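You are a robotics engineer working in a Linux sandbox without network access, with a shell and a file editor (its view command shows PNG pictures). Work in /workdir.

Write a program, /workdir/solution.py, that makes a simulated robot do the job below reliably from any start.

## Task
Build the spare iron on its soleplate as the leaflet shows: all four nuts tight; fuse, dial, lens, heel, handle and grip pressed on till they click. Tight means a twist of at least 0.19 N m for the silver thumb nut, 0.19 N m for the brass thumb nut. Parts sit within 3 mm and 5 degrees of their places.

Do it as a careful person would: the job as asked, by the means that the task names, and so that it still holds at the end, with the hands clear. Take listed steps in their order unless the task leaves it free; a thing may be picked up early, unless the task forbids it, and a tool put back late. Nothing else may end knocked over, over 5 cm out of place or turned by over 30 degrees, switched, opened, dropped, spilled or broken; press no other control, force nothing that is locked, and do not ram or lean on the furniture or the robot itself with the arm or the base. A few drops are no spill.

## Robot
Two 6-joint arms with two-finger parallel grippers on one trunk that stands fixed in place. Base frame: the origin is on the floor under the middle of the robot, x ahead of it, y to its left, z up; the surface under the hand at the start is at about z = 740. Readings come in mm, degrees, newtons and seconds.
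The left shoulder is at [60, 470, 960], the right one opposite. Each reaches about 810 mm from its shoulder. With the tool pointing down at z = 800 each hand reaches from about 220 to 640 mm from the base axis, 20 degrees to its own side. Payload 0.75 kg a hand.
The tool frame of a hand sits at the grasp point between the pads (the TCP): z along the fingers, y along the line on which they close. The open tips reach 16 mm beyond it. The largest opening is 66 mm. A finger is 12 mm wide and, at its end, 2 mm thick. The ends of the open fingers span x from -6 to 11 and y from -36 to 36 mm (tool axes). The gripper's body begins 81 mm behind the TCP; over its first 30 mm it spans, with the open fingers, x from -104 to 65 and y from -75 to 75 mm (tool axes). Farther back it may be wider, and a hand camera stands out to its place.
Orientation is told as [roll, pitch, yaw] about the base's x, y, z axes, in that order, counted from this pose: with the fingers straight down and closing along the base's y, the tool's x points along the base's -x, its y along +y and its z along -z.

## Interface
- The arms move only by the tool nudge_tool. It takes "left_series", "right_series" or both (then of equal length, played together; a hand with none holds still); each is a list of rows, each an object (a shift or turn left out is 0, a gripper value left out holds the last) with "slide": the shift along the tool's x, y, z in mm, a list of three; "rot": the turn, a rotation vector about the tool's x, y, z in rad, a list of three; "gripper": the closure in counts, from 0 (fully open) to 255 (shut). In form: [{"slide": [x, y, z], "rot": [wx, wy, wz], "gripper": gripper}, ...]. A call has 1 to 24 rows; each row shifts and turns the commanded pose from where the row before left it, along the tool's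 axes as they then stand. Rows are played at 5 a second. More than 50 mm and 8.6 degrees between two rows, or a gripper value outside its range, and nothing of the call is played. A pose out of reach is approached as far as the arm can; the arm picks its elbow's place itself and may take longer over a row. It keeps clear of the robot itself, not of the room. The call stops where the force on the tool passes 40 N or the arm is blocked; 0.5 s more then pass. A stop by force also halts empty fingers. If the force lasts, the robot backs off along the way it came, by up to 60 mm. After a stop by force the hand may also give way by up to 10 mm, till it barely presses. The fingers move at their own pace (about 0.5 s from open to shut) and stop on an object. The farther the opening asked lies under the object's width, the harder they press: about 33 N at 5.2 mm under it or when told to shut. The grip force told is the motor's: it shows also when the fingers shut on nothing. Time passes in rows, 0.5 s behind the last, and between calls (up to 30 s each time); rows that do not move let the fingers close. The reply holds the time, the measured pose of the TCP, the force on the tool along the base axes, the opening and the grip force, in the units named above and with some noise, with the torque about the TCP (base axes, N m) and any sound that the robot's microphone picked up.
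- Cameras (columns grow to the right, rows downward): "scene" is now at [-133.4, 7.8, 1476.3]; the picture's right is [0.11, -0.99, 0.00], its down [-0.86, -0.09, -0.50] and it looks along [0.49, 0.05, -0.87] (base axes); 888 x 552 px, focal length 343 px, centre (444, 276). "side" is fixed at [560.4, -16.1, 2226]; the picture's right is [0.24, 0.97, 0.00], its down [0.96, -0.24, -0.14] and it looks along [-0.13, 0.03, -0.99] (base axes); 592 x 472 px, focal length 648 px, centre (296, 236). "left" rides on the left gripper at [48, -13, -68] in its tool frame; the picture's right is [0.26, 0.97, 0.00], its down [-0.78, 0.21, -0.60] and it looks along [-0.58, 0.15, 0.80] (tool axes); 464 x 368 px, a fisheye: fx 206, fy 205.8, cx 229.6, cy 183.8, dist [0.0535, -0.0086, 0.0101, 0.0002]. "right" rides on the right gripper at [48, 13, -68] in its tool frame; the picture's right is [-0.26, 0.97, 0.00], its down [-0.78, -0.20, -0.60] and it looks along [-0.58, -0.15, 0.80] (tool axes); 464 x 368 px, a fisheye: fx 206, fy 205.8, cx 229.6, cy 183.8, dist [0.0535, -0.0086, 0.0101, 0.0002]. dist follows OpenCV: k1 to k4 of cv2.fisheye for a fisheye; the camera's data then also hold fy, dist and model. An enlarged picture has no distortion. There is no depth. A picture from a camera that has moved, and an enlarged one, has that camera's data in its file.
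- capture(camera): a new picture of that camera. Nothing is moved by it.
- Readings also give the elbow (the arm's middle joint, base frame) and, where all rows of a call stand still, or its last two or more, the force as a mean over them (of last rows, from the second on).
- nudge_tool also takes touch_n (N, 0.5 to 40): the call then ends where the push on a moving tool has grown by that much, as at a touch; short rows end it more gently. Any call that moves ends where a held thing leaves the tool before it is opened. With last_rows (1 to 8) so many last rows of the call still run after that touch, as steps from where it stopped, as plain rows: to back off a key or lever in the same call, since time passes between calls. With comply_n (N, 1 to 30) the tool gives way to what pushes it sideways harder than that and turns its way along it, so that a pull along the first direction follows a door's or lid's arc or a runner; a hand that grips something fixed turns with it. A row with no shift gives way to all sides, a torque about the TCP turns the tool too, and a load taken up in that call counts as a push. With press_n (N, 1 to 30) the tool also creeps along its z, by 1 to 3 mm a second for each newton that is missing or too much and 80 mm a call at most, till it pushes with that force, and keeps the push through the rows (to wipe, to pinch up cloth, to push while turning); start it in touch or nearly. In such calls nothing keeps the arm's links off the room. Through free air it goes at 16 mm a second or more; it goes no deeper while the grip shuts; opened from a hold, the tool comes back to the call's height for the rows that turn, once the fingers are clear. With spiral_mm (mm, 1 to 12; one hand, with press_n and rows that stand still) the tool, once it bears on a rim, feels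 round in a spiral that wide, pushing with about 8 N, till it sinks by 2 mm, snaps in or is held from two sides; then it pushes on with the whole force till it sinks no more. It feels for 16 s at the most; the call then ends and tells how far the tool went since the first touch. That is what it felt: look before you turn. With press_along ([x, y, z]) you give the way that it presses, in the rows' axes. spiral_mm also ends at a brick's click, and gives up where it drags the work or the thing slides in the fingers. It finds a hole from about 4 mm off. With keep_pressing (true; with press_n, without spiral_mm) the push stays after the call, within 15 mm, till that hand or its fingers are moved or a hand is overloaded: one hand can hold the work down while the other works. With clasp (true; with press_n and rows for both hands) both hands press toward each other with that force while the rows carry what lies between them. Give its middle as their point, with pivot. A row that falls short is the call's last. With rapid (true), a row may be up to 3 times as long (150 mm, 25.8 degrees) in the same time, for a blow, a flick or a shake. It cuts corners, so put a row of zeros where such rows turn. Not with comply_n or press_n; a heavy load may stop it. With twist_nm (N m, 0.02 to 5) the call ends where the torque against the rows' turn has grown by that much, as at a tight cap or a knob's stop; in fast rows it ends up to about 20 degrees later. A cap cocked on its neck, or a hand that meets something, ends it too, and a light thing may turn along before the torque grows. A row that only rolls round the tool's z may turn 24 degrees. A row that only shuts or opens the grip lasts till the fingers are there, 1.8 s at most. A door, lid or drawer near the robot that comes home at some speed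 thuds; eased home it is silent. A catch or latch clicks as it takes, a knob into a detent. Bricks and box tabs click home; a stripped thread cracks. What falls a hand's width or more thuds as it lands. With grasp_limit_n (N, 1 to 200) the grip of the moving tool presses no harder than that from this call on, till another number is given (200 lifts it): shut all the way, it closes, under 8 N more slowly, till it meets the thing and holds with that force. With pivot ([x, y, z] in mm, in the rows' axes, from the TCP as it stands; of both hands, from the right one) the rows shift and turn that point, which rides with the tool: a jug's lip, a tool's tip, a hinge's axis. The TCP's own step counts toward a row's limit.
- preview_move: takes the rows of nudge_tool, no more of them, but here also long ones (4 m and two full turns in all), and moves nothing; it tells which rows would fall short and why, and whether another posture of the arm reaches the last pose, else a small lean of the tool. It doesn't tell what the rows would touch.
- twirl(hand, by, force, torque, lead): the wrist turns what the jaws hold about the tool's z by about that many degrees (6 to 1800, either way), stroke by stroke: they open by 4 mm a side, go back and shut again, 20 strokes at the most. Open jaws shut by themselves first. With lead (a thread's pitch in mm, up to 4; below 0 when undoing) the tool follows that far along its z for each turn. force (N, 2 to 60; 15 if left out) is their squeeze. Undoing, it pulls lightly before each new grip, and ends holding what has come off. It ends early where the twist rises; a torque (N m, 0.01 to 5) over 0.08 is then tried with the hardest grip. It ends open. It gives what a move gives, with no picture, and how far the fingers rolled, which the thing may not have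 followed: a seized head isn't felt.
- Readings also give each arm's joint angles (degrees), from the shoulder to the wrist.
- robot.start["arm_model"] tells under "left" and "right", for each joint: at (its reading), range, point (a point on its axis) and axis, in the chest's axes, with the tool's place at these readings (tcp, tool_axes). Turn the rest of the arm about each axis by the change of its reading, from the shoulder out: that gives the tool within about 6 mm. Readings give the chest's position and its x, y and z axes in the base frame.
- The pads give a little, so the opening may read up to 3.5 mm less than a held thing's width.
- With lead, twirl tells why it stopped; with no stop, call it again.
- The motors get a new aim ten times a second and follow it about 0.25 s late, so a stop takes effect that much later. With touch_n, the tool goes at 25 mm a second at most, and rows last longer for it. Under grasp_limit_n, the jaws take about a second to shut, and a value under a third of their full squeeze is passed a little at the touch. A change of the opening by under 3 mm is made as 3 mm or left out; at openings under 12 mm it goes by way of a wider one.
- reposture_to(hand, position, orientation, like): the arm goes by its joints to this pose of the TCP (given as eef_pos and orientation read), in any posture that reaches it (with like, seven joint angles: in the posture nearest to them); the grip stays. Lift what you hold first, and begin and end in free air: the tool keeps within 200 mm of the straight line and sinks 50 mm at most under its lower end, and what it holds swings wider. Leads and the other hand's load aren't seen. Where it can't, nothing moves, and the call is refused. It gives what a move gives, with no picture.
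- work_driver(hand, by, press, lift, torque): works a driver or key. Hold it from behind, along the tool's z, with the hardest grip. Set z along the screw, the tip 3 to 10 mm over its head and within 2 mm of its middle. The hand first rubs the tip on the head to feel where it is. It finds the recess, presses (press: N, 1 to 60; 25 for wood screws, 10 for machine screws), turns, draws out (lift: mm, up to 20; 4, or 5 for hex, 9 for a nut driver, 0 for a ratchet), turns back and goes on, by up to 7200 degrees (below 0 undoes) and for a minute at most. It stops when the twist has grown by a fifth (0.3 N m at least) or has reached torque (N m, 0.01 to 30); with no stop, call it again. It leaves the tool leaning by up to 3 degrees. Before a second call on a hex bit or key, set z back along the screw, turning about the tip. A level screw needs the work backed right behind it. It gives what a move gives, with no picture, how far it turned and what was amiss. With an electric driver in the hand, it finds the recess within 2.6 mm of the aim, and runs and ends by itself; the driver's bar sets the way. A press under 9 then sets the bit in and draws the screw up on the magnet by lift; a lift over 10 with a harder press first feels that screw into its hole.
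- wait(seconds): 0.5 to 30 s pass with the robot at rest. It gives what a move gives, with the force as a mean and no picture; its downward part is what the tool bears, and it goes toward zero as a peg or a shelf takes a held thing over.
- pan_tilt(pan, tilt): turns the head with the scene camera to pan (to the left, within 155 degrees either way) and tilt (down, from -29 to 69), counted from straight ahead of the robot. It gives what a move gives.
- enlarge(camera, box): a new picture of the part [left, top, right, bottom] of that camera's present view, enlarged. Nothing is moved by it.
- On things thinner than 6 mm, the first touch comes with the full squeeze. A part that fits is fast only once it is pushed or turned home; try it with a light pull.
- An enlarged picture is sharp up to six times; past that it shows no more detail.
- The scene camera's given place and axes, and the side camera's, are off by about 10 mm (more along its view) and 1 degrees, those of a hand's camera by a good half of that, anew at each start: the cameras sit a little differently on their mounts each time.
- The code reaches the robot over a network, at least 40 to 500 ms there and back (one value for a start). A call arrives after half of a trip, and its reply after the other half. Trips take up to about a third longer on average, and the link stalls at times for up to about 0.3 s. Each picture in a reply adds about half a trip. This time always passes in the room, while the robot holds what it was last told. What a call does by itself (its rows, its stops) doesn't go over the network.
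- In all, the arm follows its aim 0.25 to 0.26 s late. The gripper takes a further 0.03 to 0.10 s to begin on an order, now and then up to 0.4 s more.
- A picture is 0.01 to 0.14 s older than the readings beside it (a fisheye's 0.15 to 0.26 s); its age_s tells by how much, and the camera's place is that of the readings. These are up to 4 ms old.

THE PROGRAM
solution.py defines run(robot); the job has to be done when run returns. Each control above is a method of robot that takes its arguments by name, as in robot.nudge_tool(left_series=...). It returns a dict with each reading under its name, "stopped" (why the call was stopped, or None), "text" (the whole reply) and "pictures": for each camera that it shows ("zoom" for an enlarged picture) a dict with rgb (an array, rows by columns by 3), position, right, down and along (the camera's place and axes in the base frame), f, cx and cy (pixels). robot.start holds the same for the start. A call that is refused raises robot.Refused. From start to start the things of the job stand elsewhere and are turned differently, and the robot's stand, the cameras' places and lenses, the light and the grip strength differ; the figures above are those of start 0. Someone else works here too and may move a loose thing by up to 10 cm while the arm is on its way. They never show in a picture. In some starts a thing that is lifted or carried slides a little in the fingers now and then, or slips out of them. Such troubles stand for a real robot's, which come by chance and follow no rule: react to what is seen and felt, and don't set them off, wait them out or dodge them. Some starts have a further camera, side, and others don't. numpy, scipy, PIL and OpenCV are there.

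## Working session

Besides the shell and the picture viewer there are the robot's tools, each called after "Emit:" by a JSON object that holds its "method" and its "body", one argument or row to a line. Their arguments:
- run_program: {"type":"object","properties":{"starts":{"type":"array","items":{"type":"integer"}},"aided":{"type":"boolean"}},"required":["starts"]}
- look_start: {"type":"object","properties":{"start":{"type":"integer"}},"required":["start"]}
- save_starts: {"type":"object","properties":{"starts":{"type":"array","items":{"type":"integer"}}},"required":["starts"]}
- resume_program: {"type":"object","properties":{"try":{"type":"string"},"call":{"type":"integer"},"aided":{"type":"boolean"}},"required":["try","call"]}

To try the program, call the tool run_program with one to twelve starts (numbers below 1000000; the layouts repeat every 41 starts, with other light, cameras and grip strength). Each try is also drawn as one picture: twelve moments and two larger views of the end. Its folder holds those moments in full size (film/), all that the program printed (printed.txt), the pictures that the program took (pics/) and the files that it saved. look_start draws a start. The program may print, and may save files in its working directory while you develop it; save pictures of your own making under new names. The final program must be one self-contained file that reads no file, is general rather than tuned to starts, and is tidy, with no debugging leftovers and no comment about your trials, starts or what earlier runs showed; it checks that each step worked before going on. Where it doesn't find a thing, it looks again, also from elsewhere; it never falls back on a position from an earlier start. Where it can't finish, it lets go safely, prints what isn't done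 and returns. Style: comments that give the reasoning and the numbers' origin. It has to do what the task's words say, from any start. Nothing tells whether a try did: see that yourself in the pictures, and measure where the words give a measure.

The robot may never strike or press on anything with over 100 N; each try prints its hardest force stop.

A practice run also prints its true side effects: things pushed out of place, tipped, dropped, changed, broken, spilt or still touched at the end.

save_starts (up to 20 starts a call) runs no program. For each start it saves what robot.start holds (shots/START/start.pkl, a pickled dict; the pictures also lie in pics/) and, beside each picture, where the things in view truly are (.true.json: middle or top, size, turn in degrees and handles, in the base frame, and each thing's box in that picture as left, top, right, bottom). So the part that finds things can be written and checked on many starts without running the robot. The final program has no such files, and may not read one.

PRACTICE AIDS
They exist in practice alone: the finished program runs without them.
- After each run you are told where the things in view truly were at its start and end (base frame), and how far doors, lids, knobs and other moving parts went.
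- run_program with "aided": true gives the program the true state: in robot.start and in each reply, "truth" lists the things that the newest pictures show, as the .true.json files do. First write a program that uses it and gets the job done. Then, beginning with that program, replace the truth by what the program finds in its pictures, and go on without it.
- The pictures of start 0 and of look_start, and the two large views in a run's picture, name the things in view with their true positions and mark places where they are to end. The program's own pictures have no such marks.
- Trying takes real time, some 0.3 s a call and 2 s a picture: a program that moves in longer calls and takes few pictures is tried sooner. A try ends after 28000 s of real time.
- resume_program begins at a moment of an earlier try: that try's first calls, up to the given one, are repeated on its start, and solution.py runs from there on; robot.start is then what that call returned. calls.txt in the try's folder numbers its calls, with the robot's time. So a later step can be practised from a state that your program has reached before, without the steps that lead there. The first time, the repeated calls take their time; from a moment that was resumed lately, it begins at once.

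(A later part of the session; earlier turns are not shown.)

```bash
cd /workdir; cat src/70_task.py
```

```text
# ---------------------------------------------------------------------------------------------------------------------
# Handling parts
# ---------------------------------------------------------------------------------------------------------------------

class Hands:
    """The two arms at the bench: looking at parts, taking them and setting them down."""

    def __init__(self, robot):
        self.robot = robot
        self.arms = [Arm(robot, side) for side in ("left", "right")]
        self.scene, self.active = Scene(Head(robot)), None
        self.tried = []  # the poses at which the fingers have reached for parts
        self.handled = None  # the part last reached for
        self.held = self.grasp = None  # the part in the fingers
        self.in_hand = self.as_taken = None  # its pose in the tool's axes, now and when the fingers shut

    # Getting about ------------------------------------------------------------------------------------------------

    def prepare(self, kinds):
        """Finds the bench and a part of each of the kinds, and calibrates the arms."""
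        for arm in self.arms:
            arm.start_up()
        self.scene.head.find_bench()
        unseen = self.scene.survey(kinds)
        for arm in self.arms:
            arm.base = self.scene.head.base
            self.calibrate(arm)
        for kind in unseen:
            self.search_by_hand(kind)

    def use(self, arm):
        """One arm works at a time; the other waits out of the way."""
        if self.active not in (None, arm):
            self.go(self.active.parked)
        self.active = arm

    def go(self, goal, opening=None):
        """Takes the working arm, with what it holds, to a pose or to joint angles."""
        arm = self.active
        load = None if self.held is None else apply(self.in_hand, self.held.shape.cloud(5.0))
        travel(arm, goal if goal.ndim == 1 else arm.joints(goal), self.scene.room(self.held), load, opening)

    def view_from(self, point, distance, direction, clear=15):
        """Brings the camera to look at a point from a distance, as nearly along a direction as it can."""
        arm = self.active
        poses, q = stances(arm, np.asarray(point, float), distance)
        merit = unit(point - (poses @ arm.mount)[:, :3, 3]) @ unit(direction) - 0.02 * abs(q - arm.q).max(1)
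        merit -= 0.1 * (joint_room(q) < rad(8))
        room = self.scene.room()
        for k in np.argsort(-merit):
            if room.hand_gap(poses[k], OPEN, 8) > clear:
                self.go(q[k], OPEN)
                return True
        return False

    def outward(self, point, swing=0, dip=45):
        """The direction to a point from the working arm's shoulder, swung aside and dipping by so many degrees."""
        way = point - apply(self.active.base, self.active.shoulder[:3, 3])
        return (rot_z(math.atan2(way[1], way[0]) + rad(swing)) @ rot_y(rad(dip)))[:3, 0]

    def calibrate(self, arm):
        """Finds the camera's mount, then looks at the jig from several sides to learn where the hand truly is."""
        self.use(arm)
        if not arm.find_mount():
            raise Trouble(f"the {arm.side} camera does not show its fingers")
        point, good = np.array([-25.0 * arm.way, 0, 40]), 0
        for distance, swing, dip in ((280, 0, 45), (200, 50, 40), (200, -50, 40), (170, 20, 70), (200, 0, 35), (170, -30, 65)):
            if good < 4 and self.view_from(point, distance, self.outward(point, swing, dip), 15 if good else 45):
                good += arm.sight(self.scene.bench, [arm.look()], self.scene.screens())
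        note("calibrated", arm.side, good, (arm.mount - arm.told_mount)[:3, 3])
        if good < 2:
            raise Trouble(f"the {arm.side} camera does not find the jig")

    # Looking ------------------------------------------------------------------------------------------------------

    def views_of(self, points, margin=10):
        """An enlarged and a wide view from where the hand stands, with the arm's calibration brought up to date."""
        arm = self.active
        arm.relax()
        views = [arm.zoom(points, margin), arm.look()]
        if self.held is not None:
            self.held.T = arm.tool() @ self.in_hand
        # Over the jig only the jig counts: the work may have shifted it, or a board.
        at_jig = np.all(abs(np.mean(points, 0)[:2]) < (140, 90))
        for stray in (1, 8) if at_jig else (1,):
            if arm.sight(STAND if at_jig else self.scene.bench, views, self.scene.screens(), 2 if stray == 1 else 6, stray):
                break
        return views

    def examine(self, part):
        """Fits a part to what the hand's camera shows. False if it is not where it was thought to be."""
        views = self.views_of(part.points(), 20)
        screens = [self.active.blinds(), *self.scene.screens(part), (SOLE, np.eye(4))]
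        found = locate(views, part.shape, part.T, part.doubt, screens, 4, 0.5)
        note("examine", part, found, views)
        if found.support < 0.45 and not part.fitted:  # it may lie in another way than it seemed to from afar
            other = Trial(views[0], self.scene, screens).try_at(part.kind, part.middle(), thorough=True)
            note("trial", part, other, views)
            if other.support > found.support + 0.1:
                found = fit(views, part.shape, other.T, doubt(2, 4), screens)
        if found.support < 0.33:
            return False
        if not part.fitted:
            found = tell_apart(views, part.kind, found, screens, loyalty=1.0)
            part.studied |= found.evidence > 1
        part.T, part.examined = found.T, True
        for other in self.scene.loose():  # the fingers will pass close by its neighbours
            if other is not part and not part.fitted and np.linalg.norm(other.points() - part.middle(), axis=1).min() < 70:
                found = locate(views[::-1], other.shape, other.T, other.doubt, [screens[0], *self.scene.screens(other)], 2, 0.5)
                note("neighbour", other, found.support, found.count, found.step[:3], np.degrees(found.step[3:]))
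                if found.support > 0.45 and found.count > 60:
                    other.T = found.T
        return True

    def examine_from_about(self, part, swings=(0, 60, -60)):
        """Looks at a part from one side after another, till it is seen."""
        return any(self.view_from(part.middle(), 120 + part.shape.radius, self.outward(part.middle(), swing, 50))
                   and self.examine(part) for swing in swings)

    def study(self, part):
        """The fuse's outline is the same whichever long face it lies on, so its holes are looked for on both sides."""
        for double in part.kind.doubles:
            inward = (part.T @ double)[:3, 2]
            if not part.studied and abs(inward[2]) < 0.5 and self.view_from(part.middle(), 140, inward - 0.8 * UP):
                before = part.T
                self.examine(part)
                part.studied |= before[:3, 2] @ part.T[:3, 2] < 0.5
        part.studied = True

    def look_round(self, kind=None, near=None):
        """Surveys the table anew, with the arms out of the way. False if a part of a kind is wanted, and not found."""
        self.use(None)
        return not self.scene.survey([kind] if kind else []) or self.search_by_hand(kind, near)

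    def search_by_hand(self, kind, near=None):
        """Looks for a part with the hands' cameras, all over the table but first near a point."""
        spots = [np.array([x, y, 10.0]) for x in range(-480, 481, 160) for y in (-140, 20, 180)]
        if near is not None:
            spots = [near * (1, 1, 0.5), *sorted(spots, key=lambda spot: np.linalg.norm(spot - near))]
        for spot in spots:
            self.use(self.arms[int(spot[0] > 0)])
            if self.view_from(spot, 240, self.outward(spot, 0, 75), 30):
                view = plan_view(self.views_of(spot + ring(circle(120, n=8), 0), 0)[:1], spot[:2] - 140, spot[:2] + 140)
                if not Search(view, self.scene, [self.active.blinds()]).find([kind]):
                    note("found by hand", kind, self.scene.parts[-1].middle(), self.scene.parts[-1].T[2, :3])
                    return True
        return False

    # Taking and leaving -------------------------------------------------------------------------------------------

    def pick(self, part, route):
        """Takes a part by the route's grasp. False if a closer look calls for a new plan."""
        self.use(self.arms[route.arm])
        self.handled = part
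        if part.name == "fuse" and not part.studied:
            self.study(part)
            return False
        arm, grasp, planned = self.active, route.grasp, part.T
        hover = shift(0, 0, HOVER) @ part.T @ route.skew @ route.hold
        self.go(hover, OPEN if self.scene.room(part).hand_gap(hover, OPEN, 5) > 5 else route.width + PLAY)
        if not self.examine(part):
            if not self.examine_from_about(part):
                raise Missing(f"the {part.name} is not where it was")
            self.go(hover)
        part.doubt = doubt(1.5, 3)
        T, room = part.T @ route.skew @ route.hold, self.scene.room(part)
        rise = needed_rise(room, T, route.width, grasp.slack)[0]
        if np.linalg.norm(part.T[:3, 3] - planned[:3, 3]) > 8 or skew_between(planned, part.T) > 10 or rise > grasp.slack + 1:
            return False
        self.tried.append(T)
        T = shift(0, 0, min(rise, grasp.slack)) @ T
        openings = np.minimum(route.width + np.array([22, 14, PLAY, LEAST_PLAY]), OPEN)
        opening = next((width for width in openings if room.hand_gap(T, width) > 0), openings[-1])
        above = np.clip(part.points()[:, 2].max() - apply(T, TIP)[2], 0, 25) + 8
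        arm.line(shift(0, 0, above) @ T, 80, opening=opening)
        arm.settle(shift(0, 0, above - 3) @ T, within=1.2 if opening > route.width + PLAY else 0.7)
        short = arm.lower(T, end=-0.5, stride=4)
        note("grasp", part, short, arm.offset(T), opening, np.degrees(arm.q))
        if short > grasp.slack + 2:
            raise Trouble(f"something is in the way of the fingers at the {part.name}")
        arm.grip(0)
        note("width", part, arm.width, grasp.width)
        if not -5 < arm.width - grasp.width < 3:
            arm.grip(opening)
            raise Trouble(f"the fingers did not shut on the {part.name}")
        # The fingers draw the part to the middle between them.
        in_hand = inv(arm.tool()) @ part.T @ route.skew
        self.in_hand = self.as_taken = shift(0, -apply(in_hand @ route.hold, TIP)[1], 0) @ in_hand
        self.held, self.grasp = part, grasp
        self.lift(30)
        self.check_hold([arm.zoom(self.held_points())])
        return True

    def held_points(self):
        return apply(self.active.tool() @ self.in_hand, self.held.shape.points)

    def holding(self):
        return self.held is not None and self.active.width > self.grasp.width - 5

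    def lift(self, least):
        """Lifts the held part straight up, clear of any peg, stud or neighbour."""
        arm, part = self.active, self.held
        height = max(least, 12 - self.scene.room(part).gap(arm.tool() @ self.in_hand, part.shape.cloud(4.0), 6))
        if height > 0 and not arm.hoist(height):
            raise Trouble(f"the {part.name} does not come up")

    def check_hold(self, views, firm=True):
        """Finds how the held part sits between the fingers. It can slide and swing only along their faces."""
        arm, part = self.active, self.held
        tool = arm.tool(views[0].q)
        part.T = tool @ self.in_hand
        if not self.holding():
            raise Missing(f"the {part.name} slipped out of the fingers")
        to_middle, best = lever(part.middle() - apply(tool, TIP)), Fit(part.T)
        for slid in (2, 6):
            if best.support < 0.42:
                covariance = to_middle @ doubt((slid, 0.6, slid), (2.5, 3 * slid, 2.5), tool) @ to_middle.T
                found = locate(views, part.shape, part.T, covariance, [arm.blinds()], 2 + slid, 0.45)
                best = found if found.support > best.support + 0.04 else best
        note("hold", part, best, views)
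        if best.support > 0.28:
            part.T, self.in_hand = best.T, inv(tool) @ best.T
        moved = self.in_hand @ inv(self.as_taken)
        if firm and (np.linalg.norm(apply(moved, TIP) - TIP) > 4.5 or np.linalg.norm(vector_of(moved)) > rad(15)):
            raise Trouble(f"the {part.name} has slid in the fingers")

    def best_twin(self, T, above, drop, ahead=()):
        """The twin of pose T at which the held part is best put down, or None. It may be let go of drop mm too high.
        ahead lists turns (degrees, clockwise) that the hand had best be able to make from there."""
        arm, twins = self.active, self.held.kind.twins
        poses = T @ twins @ inv(self.in_hand)
        rises, costs = needed_rise(self.scene.room(self.held), poses, self.grasp.width, drop)
        costs = costs + strain(arm, poses, above, 0) + 0.15 * abs(arm.joints(poses) - arm.q).max(1)
        for angle in ahead:
            costs += np.minimum(strain(arm, turn(-rad(angle) * UP, T[:3, 3]) @ poses, 0, 0), 2)
        costs[rises > drop + 2] = np.inf
        return twins[costs.argmin()] if np.isfinite(costs.min()) else None

    def withdraw(self):
        """Lifts the hand straight up till it has room to open fully."""
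        arm = self.active
        arm.rise(max(HOVER, 8 - self.scene.room().hand_gap(arm.tool(), OPEN, 4)))

    def release(self):
        """Opens the fingers no wider than there is room for, and lifts the hand clear."""
        arm, part, room = self.active, self.held, self.scene.room(self.held)
        part.T = arm.tool() @ self.in_hand
        openings = np.minimum(self.grasp.width + np.array([18, 12, PLAY, LEAST_PLAY]), OPEN)
        arm.load = 0.0
        arm.grip(next((width for width in openings if room.hand_gap(arm.tool(), width) > -1), openings[-1]))
        self.held = None
        self.withdraw()

    def set_down(self, rest):
        """Sets the held part down at a resting place. False if the hand can't get there."""
        arm, part = self.active, self.held
        for T in releases(part.kind, rest):
            twin = self.best_twin(T, HOVER, 3)
            if twin is not None:
                break
        else:
            return False
        self.go(shift(0, 0, 20) @ T @ twin @ inv(self.in_hand))
        self.check_hold(self.views_of(self.held_points()), firm=False)
        goal = T @ twin @ inv(self.in_hand)
        rise = needed_rise(self.scene.room(part), goal, self.grasp.width, 3)[0]
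        arm.line(shift(0, 0, rise + 9) @ goal, 60)
        arm.lower(goal, end=max(rise - 1, -0.5))
        self.release()
        part.T, part.doubt = rest @ twin, doubt((2, 2, 0.4), (1, 1, 5))
        return True

    def put_aside(self, shun=None):
        """Sets the held part down on the nearest free ground (but well away from a part to shun), turned as little as
        may be, to be taken anew."""
        arm, part = self.active, self.held
        self.lift(0)
        here = arm.tool() @ self.in_hand

        def effort(T):
            tilt = min(angle_between(here[2, :3], up) for up in (T @ part.kind.twins)[:, 2, :3])
            near = shun is not None and np.linalg.norm(T[:3, 3] - shun.middle()) < part.shape.radius + shun.shape.radius + 60
            return np.linalg.norm(T[:2, 3] - here[:2, 3]) + 300 * tilt + 1000 * near

        if not any(self.set_down(T) for T in sorted(resting_places(part.kind, self.scene.room(part)), key=effort)):
            raise Trouble(f"there is no place to set the {part.name} down")

    def make_way(self, part, goal):
        """For a part that no hand can take: has a closer look, or else moves the neighbour that is in the way."""
        self.handled = part
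        if not part.examined:
            self.use(self.arms[int(part.middle()[0] > 0)])
            if not self.examine_from_about(part):
                raise Missing(f"the {part.name} is not where it was")
            return
        others = [other for other in self.scene.loose() if other is not part]
        for other in sorted(others, key=lambda other: np.linalg.norm(other.points() - part.middle(), axis=1).min())[:4]:
            route = (plan(part, self.arms, self.scene.room(part, other), self.tried, goal)
                     and plan(other, self.arms, self.scene.room(other), self.tried))
            if route:
                note("make way", other)
                if self.pick(other, route):
                    self.put_aside(part)
                return
        raise Missing(f"no hand can get at the {part.name}")
```

```bash
cd /workdir; cat src/80_job.py
```

```text
# ---------------------------------------------------------------------------------------------------------------------
# The job
# ---------------------------------------------------------------------------------------------------------------------

class Step:
    """A step of the leaflet. The part's origin goes to (x, 0, z). It comes in sideways above the height over, and on
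    the way down meets its guide (the soleplate, unless a part is named) at the height entry. Then it rests, or is
    screwed down a thread of some pitch, or clicks when pressed at a spot (x, y) of its own."""

    def __init__(self, name, x, z, entry, over=0.0, guide=None, pitch=None, spot=None):
        self.name, self.kind, self.home = name, KINDS[name], shift(x, 0, z)
        self.entry, self.over = entry - z, max(over, entry) - z
        self.guide, self.pitch, self.spot = guide, pitch, spot
        self.drop = 0 if pitch or spot else 4  # a part that only rests may fall the last few mm
        self.part, self.fast, self.done, self.presses = None, not (pitch or spot), False, 0

    def error(self, T):
        """How far a pose is beside home and above it, and by how many degrees it is turned from it."""
        twins = inv(self.home) @ T @ self.kind.twins
        off = twins[np.trace(twins, axis1=1, axis2=2).argmax()]
        middle = apply(off, self.kind.shape.middle) - self.kind.shape.middle
        turned = angle_between(off[:3, 2], UP) if self.kind.round else np.linalg.norm(vector_of(off))
        return np.hypot(*middle[:2]), middle[2], math.degrees(turned)


def leaflet():
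    return [Step("element", 0, SOLE_TOP, STUD_TOP),
            Step("insulator", 0, 29.8, STUD_TOP),
            Step("pressure plate", 0, 33.8, STUD_TOP),
            *(Step("silver nut", x, 41.8, STUD_TOP, pitch=1.25) for x in STUDS),
            Step("terminal block", -82, SOLE_TOP, 35.2, 45),
            Step("thermostat", -10, 41.8, 47.4, 53, "pressure plate"),
            *(Step("spacer", x, 52.8, STUD_TOP) for x in STUDS),
            Step("fuse", -82, 39.8, 45.5, guide="terminal block", spot=(0, 0)),
            Step("skirt", 0, 19.8, SOLE_TOP, STUD_TOP),
            Step("hood", 0, 44.8, 59.2, STUD_TOP),
            *(Step("brass nut", x, 73.8, STUD_TOP, pitch=1.0) for x in STUDS),
            Step("heel", -85.1, 73.8, 82.8, 115, "hood", spot=(6, 0)),
            Step("lens", 62.3, 73.8, 80.3, guide="hood", spot=(0, 0)),
            Step("dial", -10, 74.8, 82.8, 85, "thermostat", spot=(0, 0)),
            Step("handle", 0, 73.8, 84.8, 87, spot=(-10, 0)),
            Step("grip", 0, 124.0, 129.2, guide="handle", spot=(-23, 0))]


# Where to feel for a hole that was missed: on two rings, within the 1.3 mm that the narrowest chamfer catches.
SEARCH = [r * np.array([math.cos(a), math.sin(a)]) for r, n in ((1.4, 5), (2.8, 9)) for a in np.arange(n) * 2 * math.pi / n]
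ROUND = np.array([rot_z(-rad(angle)) for angle in range(0, 360, 5)])  # clockwise, as a nut is done up
NUT_OPENING = 35.0
TWIST = 0.25  # N m: above the 0.19 that is asked for, and below the 0.35 at which a nut turns in the fingers


class Job(Hands):
    def __init__(self, robot):
        super().__init__(robot)
        self.steps = leaflet()

    def build(self):
        self.prepare([step.kind for step in self.steps])
        for step in self.steps:
            self.do(step)

    def do(self, step):
        """Works at a step, by whatever its part's state calls for, till a look shows it done."""
        trouble = None
        for _ in range(14):
            try:
                if trouble:
                    self.recover(step, trouble)
                elif step.part is None or not step.part.fitted:
                    self.fetch(step)
                    self.put_on(step)
                elif step.pitch:
                    self.screw(step)
                else:
                    self.press(step)
                trouble = None
                if step.part is not None and step.part.fitted and self.check(step):
                    step.done = True
                    self.scene.map_heights()
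                    return
            except Trouble as raised:
                note("TROUBLE", step, raised)
                trouble = raised
        raise Trouble(f"the {step.name} could not be fitted" + (f": {trouble}" if trouble else ""))

    def recover(self, step, trouble):
        """Gets the hand free, has a fresh look at the table, and finds the part again if it is lost."""
        part, arm, lost = self.handled, self.active, isinstance(trouble, Missing)
        if self.holding():
            self.release() if part.fitted else self.put_aside()
        elif self.held is not None:
            part.T, self.held, arm.load, lost = step.home if part.fitted else arm.tool() @ self.in_hand, None, 0.0, True
        if arm is not None and self.scene.room().hand_gap(arm.tool(), OPEN, 4) < 10:
            self.withdraw()
        if lost and part in self.scene.loose():
            self.scene.forget(part)
            self.look_round(part.kind, part.middle())
        else:
            self.look_round()

    def check(self, step):
        """Looks whether the part is at home. What speaks against that is looked at again from another side."""
        part, seen = step.part, False
        placed, part.doubt = part.T, doubt((1.2, 1.2, 5 if step.pitch else 2), 2)
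        for swings in ((), (50, 0), (-50, 20)):
            if self.examine_from_about(part, swings) if swings else self.examine(part):
                seen, (beside, above, turned) = True, step.error(part.T)
                note("check", part, beside, above, turned, step.fast)
                if beside < 2.5 and turned < 4 and above < (2 if step.fast else step.entry + 1):
                    return step.fast
                if step.spot and not step.fast and step.presses < 3 and beside < 4 and turned < 12 and above < step.entry + 1:
                    return False
        part.fitted, step.fast, step.presses = False, not (step.pitch or step.spot), 0
        if not seen:
            part.T = placed
            raise Missing(f"the {part.name} is not on its place")
        return False

    # Putting on ---------------------------------------------------------------------------------------------------

    def fetch(self, step):
        """Takes up a part for the step, in a hold in which it can be put on."""
        for _ in range(10):
            parts = [part for part in self.scene.loose() if part.kind is step.kind]
            if not parts:
                step.part = None
                if not self.look_round(step.kind):
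                    raise Trouble(f"the {step.name} is nowhere to be seen")
                continue
            goal = Station(step.kind, step.home, self.arms, step.over + 14).check(self.scene.room(*parts), step.drop)
            routes = [(plan(part, self.arms, self.scene.room(part), self.tried, goal), part) for part in parts]
            route, step.part = min(routes, key=lambda pair: pair[0].cost if pair[0] else np.inf)
            note("route", step, *((route.cost, route.arm, step.kind.grasps.index(route.grasp), route.target is not None and route.target[:3, 3]) if route else ()))
            if route is None:
                self.make_way(step.part, goal)
            elif self.pick(step.part, route):
                if route.target is None:
                    return
                if not self.set_down(route.target):
                    self.put_aside()
        raise Trouble(f"the {step.name} can't be got into a hold that fits it")

    def find_home(self, step, views):
        """Where the step's part belongs, by what the views show of the thing that guides it."""
        guide = next((other for other in self.steps if other.name == step.guide), None)
        screens = [self.active.blinds(), *self.scene.screens(guide and guide.part)]
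        if guide is None:
            found = fit(views, SOLE, np.eye(4), doubt((0.8, 0.8, 0.4), (0.15, 0.15, 0.3)), screens, (6, 4, 3))
            note("guide", step, found, views, SOLE)
            return found.T @ step.home if found.support > 0.3 else step.home
        found = fit(views, guide.kind.shape, guide.part.T, doubt((0.8, 0.8, 0.4), (0.15, 0.15, 0.7)),
                    [*screens, (SOLE, np.eye(4))], (6, 4, 3))
        note("guide", step, found, views, guide.kind.shape)
        # The guide is level, whatever the fit says, and of its twins the one that faces like its home counts.
        twins = (found.T if found.support > 0.3 else guide.part.T) @ guide.kind.twins
        T = twins[twins[:, 0, 0].argmax()]
        at = apply(T @ inv(guide.home), step.home[:3, 3])
        return shift(*at[:2], step.home[2, 3]) @ rot_z(0 if step.name == "dial" else math.atan2(T[1, 0], T[0, 0]))

    def put_on(self, step):
        """Brings the held part over its place, lowers it onto its guides, starts or presses it, and lets go."""
        arm, part = self.active, self.held
        twin = self.best_twin(step.home, step.over + 14, step.drop, (45, 90, 135) if step.pitch else ())
        if twin is None:
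            raise Trouble(f"the {part.name} is not held so that it can be put on")
        self.go(shift(0, 0, step.over + 14) @ step.home @ twin @ inv(self.in_hand))
        if step.over > step.entry + 20:
            self.check_hold(self.views_of(self.held_points()))
            arm.settle(shift(0, 0, step.over + 8) @ step.home @ twin @ inv(self.in_hand), within=1.5)
            arm.line(shift(0, 0, step.entry + 10) @ step.home @ twin @ inv(self.in_hand), 40)
        for _ in range(3):
            views = self.views_of(np.vstack([self.held_points(), self.held_points() - 14 * UP]))
            self.check_hold(views)
            goal = self.find_home(step, views) @ twin @ inv(self.in_hand)
            point = apply(self.in_hand @ inv(twin), (0, 0, 0))  # the place on the tool that is to meet the guide
            rise = needed_rise(self.scene.room(part), goal, self.grasp.width, step.drop)[0]
            arm.line(shift(0, 0, step.entry + 7) @ goal, 60)
            arm.settle(shift(0, 0, step.entry + 4) @ goal, point)
            part.fitted = True
            arm.heard("snap")
            if self.enter(step, goal, point, rise):
                return self.release()
            part.fitted = False
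            arm.line(shift(0, 0, step.entry + 12) @ goal, 60)
        part.studied = False
        raise Trouble(f"the {part.name} does not go on")

    def enter(self, step, goal, point, rise):
        """Lowers the part to the goal, or to so far above it as the fingers must stay. False if it misses its guides."""
        arm = self.active
        if step.name == "brass nut":  # its thread begins at the stud's tip
            height = arm.lower(goal, point, step.entry - 6, 2)
        else:
            entered = max(step.entry - (2.5 if step.spot else 4), rise + 1)
            height = arm.lower(goal, point, entered - 0.8, 2.5, 7, SEARCH)
            note("entry", step, height, step.entry, arm.offset(goal, point), rise)
            if height > entered + 1:
                return False
            height = arm.lower(goal, point, rise - 0.5, 6 if step.entry > 20 else 3)
        if step.drop and height > rise + 3:
            height = arm.lower(goal, point, rise - 0.5, 3, 7, SEARCH[:5])
        note("seat", step, height, rise, arm.offset(goal, point))
        if step.pitch:
            return self.start_thread(step, shift(0, 0, height) @ goal)
        if step.spot:
            # A push through a hold that is off to one side would tip the part; it is then pressed from above instead.
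            held_at = apply(inv(self.in_hand), TIP)
            step.fast = arm.heard("snap") or np.hypot(*(held_at[:2] - step.spot)) < 25 and self.push(goal, point)
        return True

    # Clicking -----------------------------------------------------------------------------------------------------

    def push(self, goal, point):
        """Pushes a point of the tool down toward the goal, harder and harder. True if something clicks."""
        arm = self.active
        # The task gives 6 to 24 N for such fits. The reading holds up to 8 N of friction, and shows about half of each
        # newton that is asked for.
        for force in range(12, 80, 8):
            height = arm.offset(goal, point)[2]
            stopped = arm.step(shift(0, 0, height - 1) @ goal, force, point)
            note("push", "", force, arm.offset(goal, point), arm.force, stopped, "snap" in arm.sounds)
            if arm.heard("snap"):
                return True
            if stopped or arm.force[2] > 32 or arm.offset(goal, point)[2] < -5:
                break
        return False

    def press(self, step):
        """Presses a part that sits on its guides home with the shut fingertips."""
        part, room = step.part, self.scene.room()
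        step.presses += 1
        spot = apply(part.T, (*step.spot, 0))
        spot[2] = room.top(spot, 1)
        poses = np.array([pointing(spot + 5 * math.sin(rad(lean)) * UP, rad(heading), rad(lean), rad(roll))
                          for lean in (0, 10, 20, 30, 40, 48) for heading in range(0, 360, 15) for roll in (0, 90, 180, 270)])
        costs = np.array([strain(arm, poses, 30) + 0.3 * (arm is not self.active) for arm in self.arms])
        reached = np.isfinite(costs).any(0)
        costs[:, reached] += np.where(room.hand_gap(shift(0, 0, 3) @ poses[reached], 0) > 0, 0, np.inf)
        if not np.isfinite(costs.min()):
            raise Trouble(f"no hand can press the {part.name}")
        side, best = np.unravel_index(costs.argmin(), costs.shape)
        self.use(self.arms[side])
        arm = self.active
        self.go(shift(0, 0, 30) @ poses[best], 0)
        self.views_of(part.points())
        arm.line(shift(0, 0, 8) @ poses[best], 60)
        arm.settle(shift(0, 0, 5) @ poses[best])
        arm.heard("snap")
        arm.lower(poses[best], end=-step.entry)
        step.fast = arm.heard("snap") or self.push(shift(0, 0, -step.error(part.T)[1]) @ poses[best], TIP)
        arm.rise(HOVER)
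        arm.grip(OPEN)

    # Screwing -----------------------------------------------------------------------------------------------------

    @staticmethod
    def arcs(arm, poses, room):
        """For each of the tool's poses round a nut, by how many more it can go on: half a turn at the most."""
        q = arm.joints(poses)
        good = joint_room(q) > rad(3)
        good[good] = room.hand_gap(poses[good], NUT_OPENING - 2) > -0.5
        good &= np.roll(good, -1) & (abs(np.roll(q, -1, 0) - q).max(1) < rad(13))
        return np.array([np.argmin(np.append(np.roll(good, -k)[:36], False)) for k in range(len(poses))])

    def start_thread(self, step, T):
        """Turns the nut as far as the present hold allows. True if it has caught, and stays when pulled lightly."""
        arm = self.active
        poses = step.home @ ROUND @ inv(step.home) @ T
        count = self.arcs(arm, poses, self.scene.room(step.part))[0]
        if count:
            arm.follow(arm.timed(arm.joints(poses[:count + 1]), 150), push=4)
        arm.relax()
        before = arm.tool()
        if step.name == "brass nut":
            arm.step(shift(0, 0, 5) @ before)
            note("pull", step, count * 5, apply(before @ self.in_hand, step.kind.shape.middle), arm.offset(before), arm.force)
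            arm.step(shift(0, 0, -1) @ before)
        return True

    def screw(self, step):
        """Does the nut up stroke by stroke, till the twist stops two strokes in a row with the nut seen to be down."""
        nut, room, choices = step.part, self.scene.room(step.part), []
        for arm, grasp in itertools.product(self.arms, step.kind.grasps):
            if grasp.T[0, 2] > -1e-6:  # leaning the other way is the same as half a turn further round
                counts = self.arcs(arm, step.home @ ROUND @ grasp.T, room)
                merit = counts.max() * (1 if arm is self.active else 0.8) - 8 * angle_between(grasp.T[:3, 2], -UP)
                longest = np.nonzero(counts == counts.max())[0]
                choices.append((merit - 99 * (counts.max() < 3), arm, grasp, longest[len(longest) // 2], counts.max()))
        _, arm, grasp, first, count = max(choices, key=lambda choice: choice[0])
        note("arc", step, arm.side, count * 5, math.degrees(angle_between(grasp.T[:3, 2], -UP)))
        if count < 3:
            raise Trouble(f"no hand has room to turn the {step.name}")
        poses = step.home @ np.roll(ROUND, -first, 0)[:count + 1] @ grasp.T
        height = max(step.error(nut.T)[1], 0)
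        self.use(arm)
        self.go(shift(0, 0, height + 35) @ poses[0], NUT_OPENING)
        self.views_of(nut.points())
        arm.line(shift(0, 0, height + 12) @ poses[0])
        arm.lower(poses[0], end=height, stride=4)
        for _ in range(12):
            turns, stops = self.strokes(poses, height, step.pitch)
            nut.T, nut.doubt = shift(0, 0, max(height - turns * step.pitch, 0)) @ step.home, doubt((0.7, 0.7, 2), 1.5)
            if not self.examine(nut):
                break
            sunk, height = height - step.error(nut.T)[1], max(step.error(nut.T)[1], 0)
            note("screwed", step, turns, stops, height, sunk)
            if stops == 2 or sunk < 0.3 * turns * step.pitch and height > 1:
                step.fast = stops == 2 and height < 1
                break
        self.withdraw()

    def strokes(self, poses, height, pitch):
        """Turns a nut that is so high above its seat by two turns or so, and ends with the fingers open round it.
        Returns the turns made and the number of strokes in a row that the twist has stopped."""
        arm, turns, stops = self.active, 0.0, 0
        while turns < 2 and stops < 2:
            heights = np.maximum(height - pitch * (turns + np.arange(len(poses)) / len(ROUND)), 0)
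            path = arm.joints(np.array([shift(0, 0, z) @ T for z, T in zip(heights, poses)]))
            stopped = arm.follow(arm.timed(path, 150, 11), 0, rapid=True, twist_nm=TWIST)
            reached = abs(path - arm.q).max(1).argmin()
            if stopped:
                note("stop", "", stopped[:75], reached * 5, heights[reached], arm.torque[2] * 100, arm.width, arm.heard("crack"))
            if stopped and "torque" not in stopped:
                arm.grip(NUT_OPENING)
                raise Trouble(f"the hand was stopped while turning ({stopped})")
            turns += reached / len(ROUND)
            stops = (stops + 1 if reached < 12 else 1) if stopped else 0
            back = arm.joints(shift(0, 0, heights[reached]) @ poses[max(reached, 1)::-1])
            arm.follow(arm.timed(back, 150, 13), NUT_OPENING, rapid=True)
        return turns, stops

    # Ending -------------------------------------------------------------------------------------------------------

    def finish(self):
        """Lets go of anything that is still held, and takes the hands clear."""
        if self.holding():
            self.release() if self.held.fitted else self.put_aside()
        self.use(None)


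def run(robot):
    job = Job(robot)
    for stage in (job.build, job.finish):
        try:
            stage()
        except (Trouble, robot.Refused) as trouble:
            print("Stopped:", trouble)
    left = [step.name for step in job.steps if not step.done]
    print("Not done: " + ", ".join(left) if left else "The iron is built.")
```

```bash
cd /workdir; cat src/40_arm.py
```

```text
# ---------------------------------------------------------------------------------------------------------------------
# The arms. All poses here are true poses in the bench's axes; joint angles are those that the motors read.
# ---------------------------------------------------------------------------------------------------------------------

# Links, from robot.start["arm_model"]: the upper arm is cranked, 300 mm along and 60 mm across.
UPPER_ARM, CRANK, FOREARM, HAND = math.hypot(300, 60), math.atan2(60, 300), 300.0, 199.8
DOWN = np.diag([-1.0, 1.0, -1.0])  # the tool's axes at roll, pitch and yaw 0
# A little inside the real ranges (the shoulder's ends at 70), and away from a straight elbow (11) and wrist (0).
JOINT_RANGE = np.radians([[-120, 120], [-80, 69], [28, 155], [-130, 130], [7, 120], [-171, 171]])
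STIFFNESS = np.array([150, 500, 400, 150, 115, 30]) * 1e3  # N mm per radian, from pressing on the table


def spin(axis, angles):
    """Rotation matrices about y (1) or z (2) for an array of angles."""
    R = np.zeros((*np.shape(angles), 3, 3))
    i, j = (axis + 1) % 3, (axis + 2) % 3
    R[..., axis, axis] = 1
    R[..., i, i] = R[..., j, j] = np.cos(angles)
    R[..., j, i] = np.sin(angles)
    R[..., i, j] = -R[..., j, i]
    return R


def forward(q):
    """The tool's pose from the shoulder, for one set of joint angles or an array of them."""
    q = np.moveaxis(np.asarray(q), -1, 0)
    waist = spin(2, q[0])
    forearm = waist @ spin(1, q[1] + q[2])
    T = np.zeros((*q.shape[1:], 4, 4))
    T[..., :3, :3] = forearm @ spin(2, q[3]) @ spin(1, q[4]) @ spin(2, q[5])
    T[..., :3, 3] = UPPER_ARM * (waist @ spin(1, q[1] + CRANK))[..., 2] + FOREARM * forearm[..., 2] + HAND * T[..., :3, 2]
    T[..., 3, 3] = 1
    return T


def inverse(T):
    """The joint angles (elbow up, wrist bent down) for poses from the shoulder. Toward a pose that is beyond
    reach the arm stretches till its elbow is 14 degrees from straight."""
    x, y, z = np.moveaxis(T[..., :3, 3] - HAND * T[..., :3, 2], -1, 0)
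    bend = np.arccos(np.clip((x * x + y * y + z * z - UPPER_ARM ** 2 - FOREARM ** 2) / (2 * UPPER_ARM * FOREARM), -1, 0.97))
    waist, elbow = np.arctan2(y, x), bend + CRANK
    shoulder = np.arctan2(np.hypot(x, y), z) - np.arctan2(FOREARM * np.sin(bend), UPPER_ARM + FOREARM * np.cos(bend)) - CRANK
    M = np.swapaxes(spin(2, waist) @ spin(1, shoulder + elbow), -1, -2) @ T[..., :3, :3]
    return np.stack([waist, shoulder, elbow, np.arctan2(M[..., 1, 2], M[..., 0, 2]),
                     np.arccos(np.clip(M[..., 2, 2], -1, 1)), np.arctan2(M[..., 2, 1], -M[..., 2, 0])], -1)


def joint_room(q):
    """How far (radians) the joint nearest to the end of its range is from it; negative beyond it."""
    return np.minimum(q - JOINT_RANGE[:, 0], JOINT_RANGE[:, 1] - q).min(-1)


def wrist_radius(q):
    return UPPER_ARM * np.sin(q[..., 1] + CRANK) + FOREARM * np.sin(q[..., 1] + q[..., 2])


def eased(length):
    """Fractions of a way that is so many full rows long: it starts within two rows and stops within three."""
    for n in itertools.count(1):
        k = np.arange(n)
        steps = np.minimum(1, np.minimum((k + 1) / 2, (n - k) / 3))
        if steps.sum() >= length:
            return np.cumsum(steps) / steps.sum()


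class Trouble(Exception):
    """A step did not go as planned."""


class Missing(Trouble):
    """A part is not where it was thought to be."""


class Arm:
    """One arm with its hand camera.

    The readings are some degrees off the true pose. A Kalman filter learns why from every picture of the bench. Its
    state is the offset of each joint, the part of that which changes with posture, the sag of three joints, and small
    errors in the places of the shoulder and of the tool.
    """
    OFFSETS, LOCAL, SAG, SHOULDER, TOOL = slice(0, 6), slice(6, 12), slice(12, 15), slice(15, 21), slice(21, 27)
    LOCAL_SPREAD = np.radians([0.08, 0.1, 0.1, 0.2, 0.2, 0.2])

    def __init__(self, robot, side):
        self.robot, self.side = robot, side
        self.way = 1 if side == "left" else -1
        self.shoulder = shift(60, 470 * self.way, 960)
        self.base = shift(0, 0, -TABLE_Z)  # the robot's base in the bench's axes, once the bench is found
        self.state = np.zeros(27)
        self.covariance = np.diag(np.square([*np.radians([1, 1.3, 1.3, 2.3, 2, 2.3]), *self.LOCAL_SPREAD,
                                             *np.radians([0.7, 0.7, 0.7]), 16, 16, 2, *np.radians([0.15, 0.15, 1]),
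                                             0.5, 0.5, 0.5, *np.radians([0.3, 0.3, 0.3])]))
        self.read(robot.start)
        self.aim, self.last_seen = self.q.copy(), self.q.copy()
        self.moving = np.ones(6)  # the way each joint was last driven
        self.adrift = False  # whether the robot has changed the commanded pose by itself
        self.sounds = ""
        self.load = 0.0  # the weight (N) for which the commands make up
        self.told_mount = self.mount = self.wide = None

    # Where the tool is --------------------------------------------------------------------------------------------

    def read(self, reply):
        told = pose(Rotation.from_euler("xyz", reply[self.side + "_orientation"], degrees=True).as_matrix() @ DOWN,
                    reply[self.side + "_eef_pos"])
        self.q = inverse(inv(self.shoulder) @ told)
        self.width = reply[self.side + "_width"]
        self.force = self.base[:3, :3] @ reply[self.side + "_force"]
        self.torque = self.base[:3, :3] @ reply[self.side + "_torque"]
        self.reply = reply

    def heard(self, word):
        """Whether a sound has been told of since the last time of asking."""
        sounds, self.sounds = self.sounds, ""
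        return word in sounds

    def nearness(self, q):
        """How much of the posture's own error, as last seen, still holds at q."""
        return np.exp(-np.linalg.norm((q - self.last_seen) * [1, 1, 1, 0.5, 0.5, 0.3], axis=-1, keepdims=True) / 0.35)

    def joint_errors(self, q, state):
        errors = state[self.OFFSETS] + self.nearness(q) * state[self.LOCAL]
        pitch = q[..., 1] + q[..., 2]
        errors[..., [1, 2, 4]] += state[self.SAG] * np.stack([wrist_radius(q) / 500 - 1, np.sin(pitch) - 1,
                                                              np.sin(pitch + q[..., 4])], -1)
        return errors

    def tool(self, q=None, state=None):
        q, state = self.q if q is None else q, self.state if state is None else state
        return (from_six(state[self.SHOULDER]) @ self.base @ self.shoulder @ forward(q + self.joint_errors(q, state))
                @ from_six(state[self.TOOL]))

    def joints(self, T):
        """The joint angles that put the tool at T (one pose or an array of them)."""
        true = inverse(inv(from_six(self.state[self.SHOULDER]) @ self.base @ self.shoulder) @ T
                       @ inv(from_six(self.state[self.TOOL])))
        return true - self.joint_errors(true - self.joint_errors(true, self.state), self.state)

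    def sensitivity(self, point):
        """How the hand's true pose (shift at a point, turn) changes with each number of the filter's state."""
        back = inv(self.tool())
        moves = [shift(-point) @ self.tool(state=self.state + 1e-5 * e) @ back @ shift(point) for e in np.eye(27)]
        return np.array([six(move) for move in moves]).T / 1e-5

    def uncertainty(self, point):
        """The covariance of the hand's true pose, about a point."""
        keep = np.ones(27)
        keep[self.LOCAL] = near = self.nearness(self.q)[0]
        self.state, self.last_seen = self.state * keep, self.q.copy()
        self.covariance = self.covariance * np.outer(keep, keep)
        self.covariance[self.LOCAL, self.LOCAL] += np.diag(self.LOCAL_SPREAD ** 2) * max(1 - near ** 2, 0.01)
        J = self.sensitivity(point)
        return J @ self.covariance @ J.T

    def learn(self, found, landmark):
        """Takes in the fit of a landmark. It seemed displaced by as much as the hand truly is the other way."""
        J = self.sensitivity(landmark.middle)
        prior = np.linalg.inv(J @ self.covariance @ J.T)
        gain = self.covariance @ J.T @ prior
        self.state = self.state - gain @ found.step
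        self.covariance = self.covariance - gain @ (np.linalg.inv(prior) - np.linalg.inv(prior + found.information)) @ gain.T

    # Looking ------------------------------------------------------------------------------------------------------

    def find_mount(self):
        """Finds where the camera truly sits (up to 20 mm from where it is said to) from the open fingers in its pictures.
        Black fingers need a pale background, so the picture from the start is used too."""
        self.read(self.robot.wait(seconds=0.5))
        views = [View(reply["pictures"][self.side]) for reply in (self.robot.start, self.robot.capture(camera=self.side))]
        self.wide = views[1]
        self.told_mount = views[0].T = views[1].T = inv(self.shoulder @ forward(self.q)) @ self.wide.T
        found = max((locate(views, fingers(self.width), shift(guess), doubt(4, 0.5), tries=1, enough=1, count=500)
                     for guess in itertools.product((-10, 0, 10), repeat=3)), key=lambda candidate: candidate.support)
        self.mount = inv(found.T) @ self.told_mount
        return found.support > 0.4

    def take(self, picture):
        """A view from a picture of this hand's camera, whose told place also gives the newest joint angles."""
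        view = View(picture, self.wide.gains)
        self.q = inverse(inv(self.shoulder) @ view.T @ inv(self.told_mount))
        view.q, view.T = self.q, self.tool() @ self.mount
        return view

    def look(self):
        return self.take(self.robot.capture(camera=self.side)["pictures"][self.side])

    def zoom(self, points, margin=10):
        """An enlarged view of points, at 5.5 pixels to the mm at most: finer than that, knurls hide the outlines."""
        self.wide.T = self.tool() @ self.mount
        p = np.clip(self.wide.project(points), 0, self.wide.size)
        least = self.wide.size[0] * self.wide.f[0] / 5.5 / np.linalg.norm(np.mean(points, 0) - self.wide.T[:3, 3])
        side = float(np.clip(max(np.ptp(p, axis=0).max() + 2 * margin, least), 78, 300))
        low = np.clip((p.min(0) + p.max(0) - side) / 2, 0, self.wide.size - side)
        reply = self.robot.enlarge(camera=self.side, box=[int(b) for b in (*low, *(low + side))])
        return self.take(reply["pictures"]["zoom"])

    def blinds(self):
        """The fingers, as a screen for this hand's pictures."""
        return fingers(self.width), self.tool()

    def sight(self, landmark, views, screens, tries=6, stray=0.0):
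        """Fits a landmark to the views and, if they bear it out, corrects the filter and the views' poses by it.
        It lies loose, and may have strayed by so many mm. The hand then takes its bearings from where it is now."""
        leeway = np.zeros(27)
        leeway[self.SHOULDER] = np.square([stray, stray, 0, 0, 0, stray / 300])
        self.covariance = self.covariance + np.diag(leeway)
        covariance = self.uncertainty(landmark.middle)
        for view in views:
            view.T = self.tool(view.q) @ self.mount
        found = locate(views, landmark, np.eye(4), covariance, [self.blinds(), *screens], tries, count=500)
        note("sight", "", found.support, found.count, found.step[:3], np.degrees(found.step[3:]), found.surprise)
        if found.support < 0.42 or found.count < 60 or found.surprise > 40:
            self.covariance = self.covariance - np.diag(leeway)
            return False
        self.learn(found, landmark)
        for view in views:
            view.T = self.tool(view.q) @ self.mount
        return True

    # Moving -------------------------------------------------------------------------------------------------------

    @staticmethod
    def lag(q, moving=0):
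        """How far the command must lead each joint: gravity's sag, and friction the way the joint is moving.
        Both grow at the shoulder with the arm's reach. Measured by moving each joint to and fro."""
        reach = wrist_radius(q)
        sag = np.radians([0, -0.2 - 0.0025 * reach, -0.35, 0, -0.05, 0])
        return sag + moving * np.radians([0.14, 0.42 + 0.0014 * reach, 0.35, 0.17, 0.25, 0.17])

    @staticmethod
    def give(q, point):
        """How far each joint gives way to a newton that pushes a point of the tool up, and how far (mm) that point."""
        heights = forward(q + 1e-5 * np.eye(7, 6))[:, 2] @ (*point, 1)
        levers = (heights[:6] - heights[6]) / 1e-5
        return levers / STIFFNESS, levers @ (levers / STIFFNESS)

    def command(self, q, moving=0, push=0.0, point=TIP):
        """The angles to command for the joints to be at q, moving one way or the other, and for a push down."""
        return q + self.lag(q, moving) + self.give(q, point)[0] * (self.load - push)

    def play(self, aims, opening=None, **options):
        """Commands the joint angles, a set per row. Returns why the robot stopped, or None."""
        rows, here, longest = [], forward(self.aim), 3 if options.get("rapid") else 1
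        for there in forward(np.array(aims)):
            move = inv(here) @ there
            pieces = math.ceil(max(np.linalg.norm(move[:3, 3]) / 49, np.linalg.norm(vector_of(move)) / rad(8.5), 1e-9) / longest)
            stages = [blend(here, there, k / pieces) for k in range(pieces + 1)]
            for step in (six(inv(a) @ b) for a, b in zip(stages, stages[1:])):
                rows.append({"slide": step[:3].round(4).tolist(), "rot": step[3:].round(7).tolist()})
            here = there
        if opening is not None:
            rows[0]["gripper"] = int(round(255 * (1 - min(opening, OPEN) / OPEN)))
        self.aim = np.array(aims[-1])
        for first in range(0, len(rows), 24):
            self.read(self.robot.nudge_tool(**{self.side + "_series": rows[first:first + 24]}, **options))
            self.sounds += self.reply["text"]
            if self.reply["stopped"]:
                stopped, self.aim = self.reply["stopped"], self.q.copy()
                self.regain_command()
                if "left the tool" in stopped:
                    raise Missing("the part slipped out of the fingers")
                return stopped
        return None

    def place_by_joints(self, aim, **like):
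        """An absolute move, after which the commanded pose is known exactly. The rows only ever shift it."""
        T = self.shoulder @ forward(aim)
        angles = Rotation.from_matrix(T[:3, :3] @ DOWN).as_euler("xyz", degrees=True)
        self.read(self.robot.reposture_to(hand=self.side, position=T[:3, 3].tolist(), orientation=angles.tolist(), **like))
        self.aim, self.adrift = aim, False

    def start_up(self):
        """Parks beside the robot, out of the head camera's view of the bench."""
        self.parked = inverse(inv(self.shoulder) @ pose(DOWN, (230, 520 * self.way, 1050)))
        self.place_by_joints(self.parked)

    def regain_command(self):
        """A stop leaves the commanded pose some mm from the reading. A move to where the tool is sets it anew."""
        try:
            self.place_by_joints(self.command(self.q), like=self.reply[self.side + "_joint angles"])
        except self.robot.Refused:
            self.adrift = True

    def follow(self, path, opening=None, push=0, **options):
        """Follows a path of joint angles, leading them by their lag. A new opening is made before the move."""
        if joint_room(np.array(path)).min() < rad(-3.5):
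            raise Trouble("a move would leave the arm's reach")
        aims, previous = [] if opening is None else [self.aim], self.q
        for q in path:
            self.moving = np.where(abs(q - previous) > rad(0.004), np.sign(q - previous), self.moving)
            aims.append(self.command(q, self.moving, push))
            previous = q
        return self.play(aims, opening, **options)

    def timed(self, waypoints, speed, pace=7.3):
        """Rows along waypoints in joint space, at a speed in mm a second and a pace in degrees a row."""
        waypoints = np.array(waypoints)
        poses = forward(waypoints)
        turns = Rotation.from_matrix(np.swapaxes(poses[:-1, :3, :3], 1, 2) @ poses[1:, :3, :3]).magnitude()
        lengths = np.maximum(np.linalg.norm(np.diff(poses[:, :3, 3], axis=0), axis=1) / (speed / 5),
                             np.maximum(turns, abs(np.diff(waypoints, axis=0)).max(1) * 0.7) / rad(pace))
        along = np.concatenate([[0], np.cumsum(lengths + 1e-9)])
        return np.column_stack([np.interp(eased(along[-1]) * along[-1], along, joint) for joint in waypoints.T])

    def line(self, T, speed=100, **options):
        """Goes straight to a pose."""
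        here = self.tool()
        return self.follow(self.timed(self.joints(np.array([blend(here, T, t) for t in np.linspace(0, 1, 9)])), speed), **options)

    def rise(self, height, speed=80):
        return self.line(shift(0, 0, height) @ self.tool(), speed)

    def hoist(self, height):
        """Lifts a load, and learns its weight from how far the tool falls short. False if it does not come up."""
        goal = shift(0, 0, height) @ self.tool()
        stopped = self.line(goal, 80)
        while not stopped and self.offset(goal)[2] < -5 and self.load < 25:
            self.load += min((-self.offset(goal)[2] - 2) / self.give(self.q, TIP)[1], 10)
            stopped = self.line(goal, 80)
        return not stopped and self.offset(goal)[2] >= -5

    def step(self, T, push=0.0, point=TIP):
        """One row toward a pose close by, pushing down at a point of the tool with so many newtons."""
        q = self.joints(T)
        self.moving = np.clip((q - push * self.give(q, point)[0] - self.q) / rad(0.06), -1, 1)
        return self.play([self.command(q, self.moving, push, point)])

    def offset(self, T, point=TIP):
        """How far a point of the tool is from where it would be at pose T."""
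        return apply(self.tool(), point) - apply(T, point)

    def settle(self, T, point=TIP, within=0.7, rounds=4):
        """Trims the pose sideways. Each small move lands within about 0.8 mm, so it may take a few."""
        for _ in range(rounds):
            off = self.offset(T, point)
            if np.hypot(*off[:2]) < within and abs(off[2]) < 2.5:
                break
            self.step(T)

    def lower(self, T, point=TIP, end=0.0, stride=3.0, push=0.0, search=()):
        """Lets the tool down in strides till it is at the height end above pose T, and returns the height reached.

        Friction in the joints drowns the force reading, so a touch shows only as strides that make no headway. The
        tool then pushes, and slides to each of the sideways shifts in search, till it sinks again or all are tried.
        """
        lowest = height = self.offset(T, point)[2]
        stalls, side = 0, np.zeros(2)
        while height > end + 0.8 and stalls < 2 + (len(search) + 1 if push else 0):
            if stalls < 2:
                stopped = self.step(shift(*side, max(lowest - stride, end) - 1.5 * stalls) @ T)
            else:
                side = side if stalls == 2 else search[stalls - 3]
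                stopped = self.step(shift(*side, min(height, lowest + 1) - 1) @ T, push, point)
            height = self.offset(T, point)[2]
            if stopped:
                break
            stalls = 0 if height < lowest - (0.6 if stalls < 2 else 1.5) else stalls + 1
            lowest = min(lowest, height) if stalls < 3 else lowest
        return height

    def relax(self):
        """Commands the pose that the tool has, so that it neither pushes nor creeps."""
        self.play([self.command(self.q)])

    def grip(self, opening, **options):
        """Opens or shuts the fingers with the arm relaxed."""
        return self.play([self.command(self.q)] * 2, opening, **options)


def pointing(at, heading, lean, roll=0.0):
    """A tool pose whose fingertips are at a point, leaning toward a heading. At roll 0 the camera is underneath."""
    return shift(at) @ rot_z(heading) @ rot_y(-lean) @ pose(DOWN) @ rot_z(roll) @ shift(-TIP)


# ---------------------------------------------------------------------------------------------------------------------
# The head camera
# ---------------------------------------------------------------------------------------------------------------------

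def top_view(view, xs, ys, z):
    """The colours that a view shows on a level grid (rows along y), and where it shows any."""
    X, Y = np.meshgrid(xs, ys)
    p = view.project(np.dstack([X, Y, np.full_like(X, z)]))
    return view.colours(p), view.inside(p, 1)


class Head:
    def __init__(self, robot):
        self.robot = robot
        self.wide = self.base = None

    def find_bench(self):
        """Finds the bench, and so the robot's base in the bench's axes. Other head angles are tried if need be."""
        for pan, tilt in ((0, 50), (0, 42), (12, 52), (-12, 52), (0, 60)):
            self.robot.pan_tilt(pan=pan, tilt=tilt)
            view = self.wide = View(self.robot.capture(camera="scene")["pictures"]["scene"])
            guess = self.rough_bench(view)
            found = locate([view], BENCH, guess, doubt(12, (1, 1, 2.5)), tries=6, enough=0.6, count=600)
            if found.support > 0.4 and found.count > 300:
                # The table is level and its height known; the rest of the fit's pose is the camera's error.
                level = shift(*found.T[:2, 3], TABLE_Z) @ rot_z(math.atan2(found.T[1, 0], found.T[0, 0]))
                view.T, self.base = inv(found.T) @ view.T, inv(level)
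                return
        raise Trouble("the jig and its boards are not in sight")

    @staticmethod
    def rough_bench(view, cell=6):
        """Slides and turns the pattern of two wooden boards with the slate jig between them over the table."""
        xs, ys = np.arange(-300, 1300, cell, float), np.arange(-900, 900, cell, float)
        colours, seen = top_view(view, xs, ys, TABLE_Z + BOARD_TOP)
        picture = ((likeness(colours, np.array(WOOD)) - likeness(colours, np.array(SLATE))) * seen).astype(np.float32)
        half = 85
        X, Y = np.meshgrid(*[np.arange(-half, half + 1) * cell] * 2)
        best = (-np.inf,)
        for yaw in np.radians(np.arange(-180, 180, 3)):
            x, y = X * math.cos(yaw) + Y * math.sin(yaw), Y * math.cos(yaw) - X * math.sin(yaw)
            beyond = np.maximum(abs(abs(x) - 305) - 150, abs(y + 20) - 165)  # distance outside the nearer board
            pattern = (beyond < 0) * 1.0 - (beyond > 0) * (beyond < 30) - (abs(x) < 128) * (abs(y) < 80) * 1.5
            scores = cv2.matchTemplate(picture, pattern.astype(np.float32), cv2.TM_CCORR)
            row, column = np.unravel_index(scores.argmax(), scores.shape)
            best = max(best, (scores[row, column], xs[column + half], ys[row + half], yaw))
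        return shift(best[1], best[2], TABLE_Z) @ rot_z(best[3])

    def enlarge(self, middle, width):
        """An enlarged view, so many pixels of the wide one across, about one of its pixels."""
        size = np.minimum(self.wide.size * width / self.wide.size[0], self.wide.size)
        low = np.clip(middle - size / 2, 0, self.wide.size - size)
        reply = self.robot.enlarge(camera="scene", box=[int(b) for b in (*low, *(low + size))])
        view = View(reply["pictures"]["zoom"], self.wide.gains)
        view.T = self.wide.T
        return view

    def zoom(self, points, margin=8):
        p = self.wide.project(points)
        extent = (np.ptp(p, axis=0) + 2 * margin) / self.wide.size
        return self.enlarge((p.min(0) + p.max(0)) / 2, self.wide.size[0] * max(*extent, 1 / 6))
```

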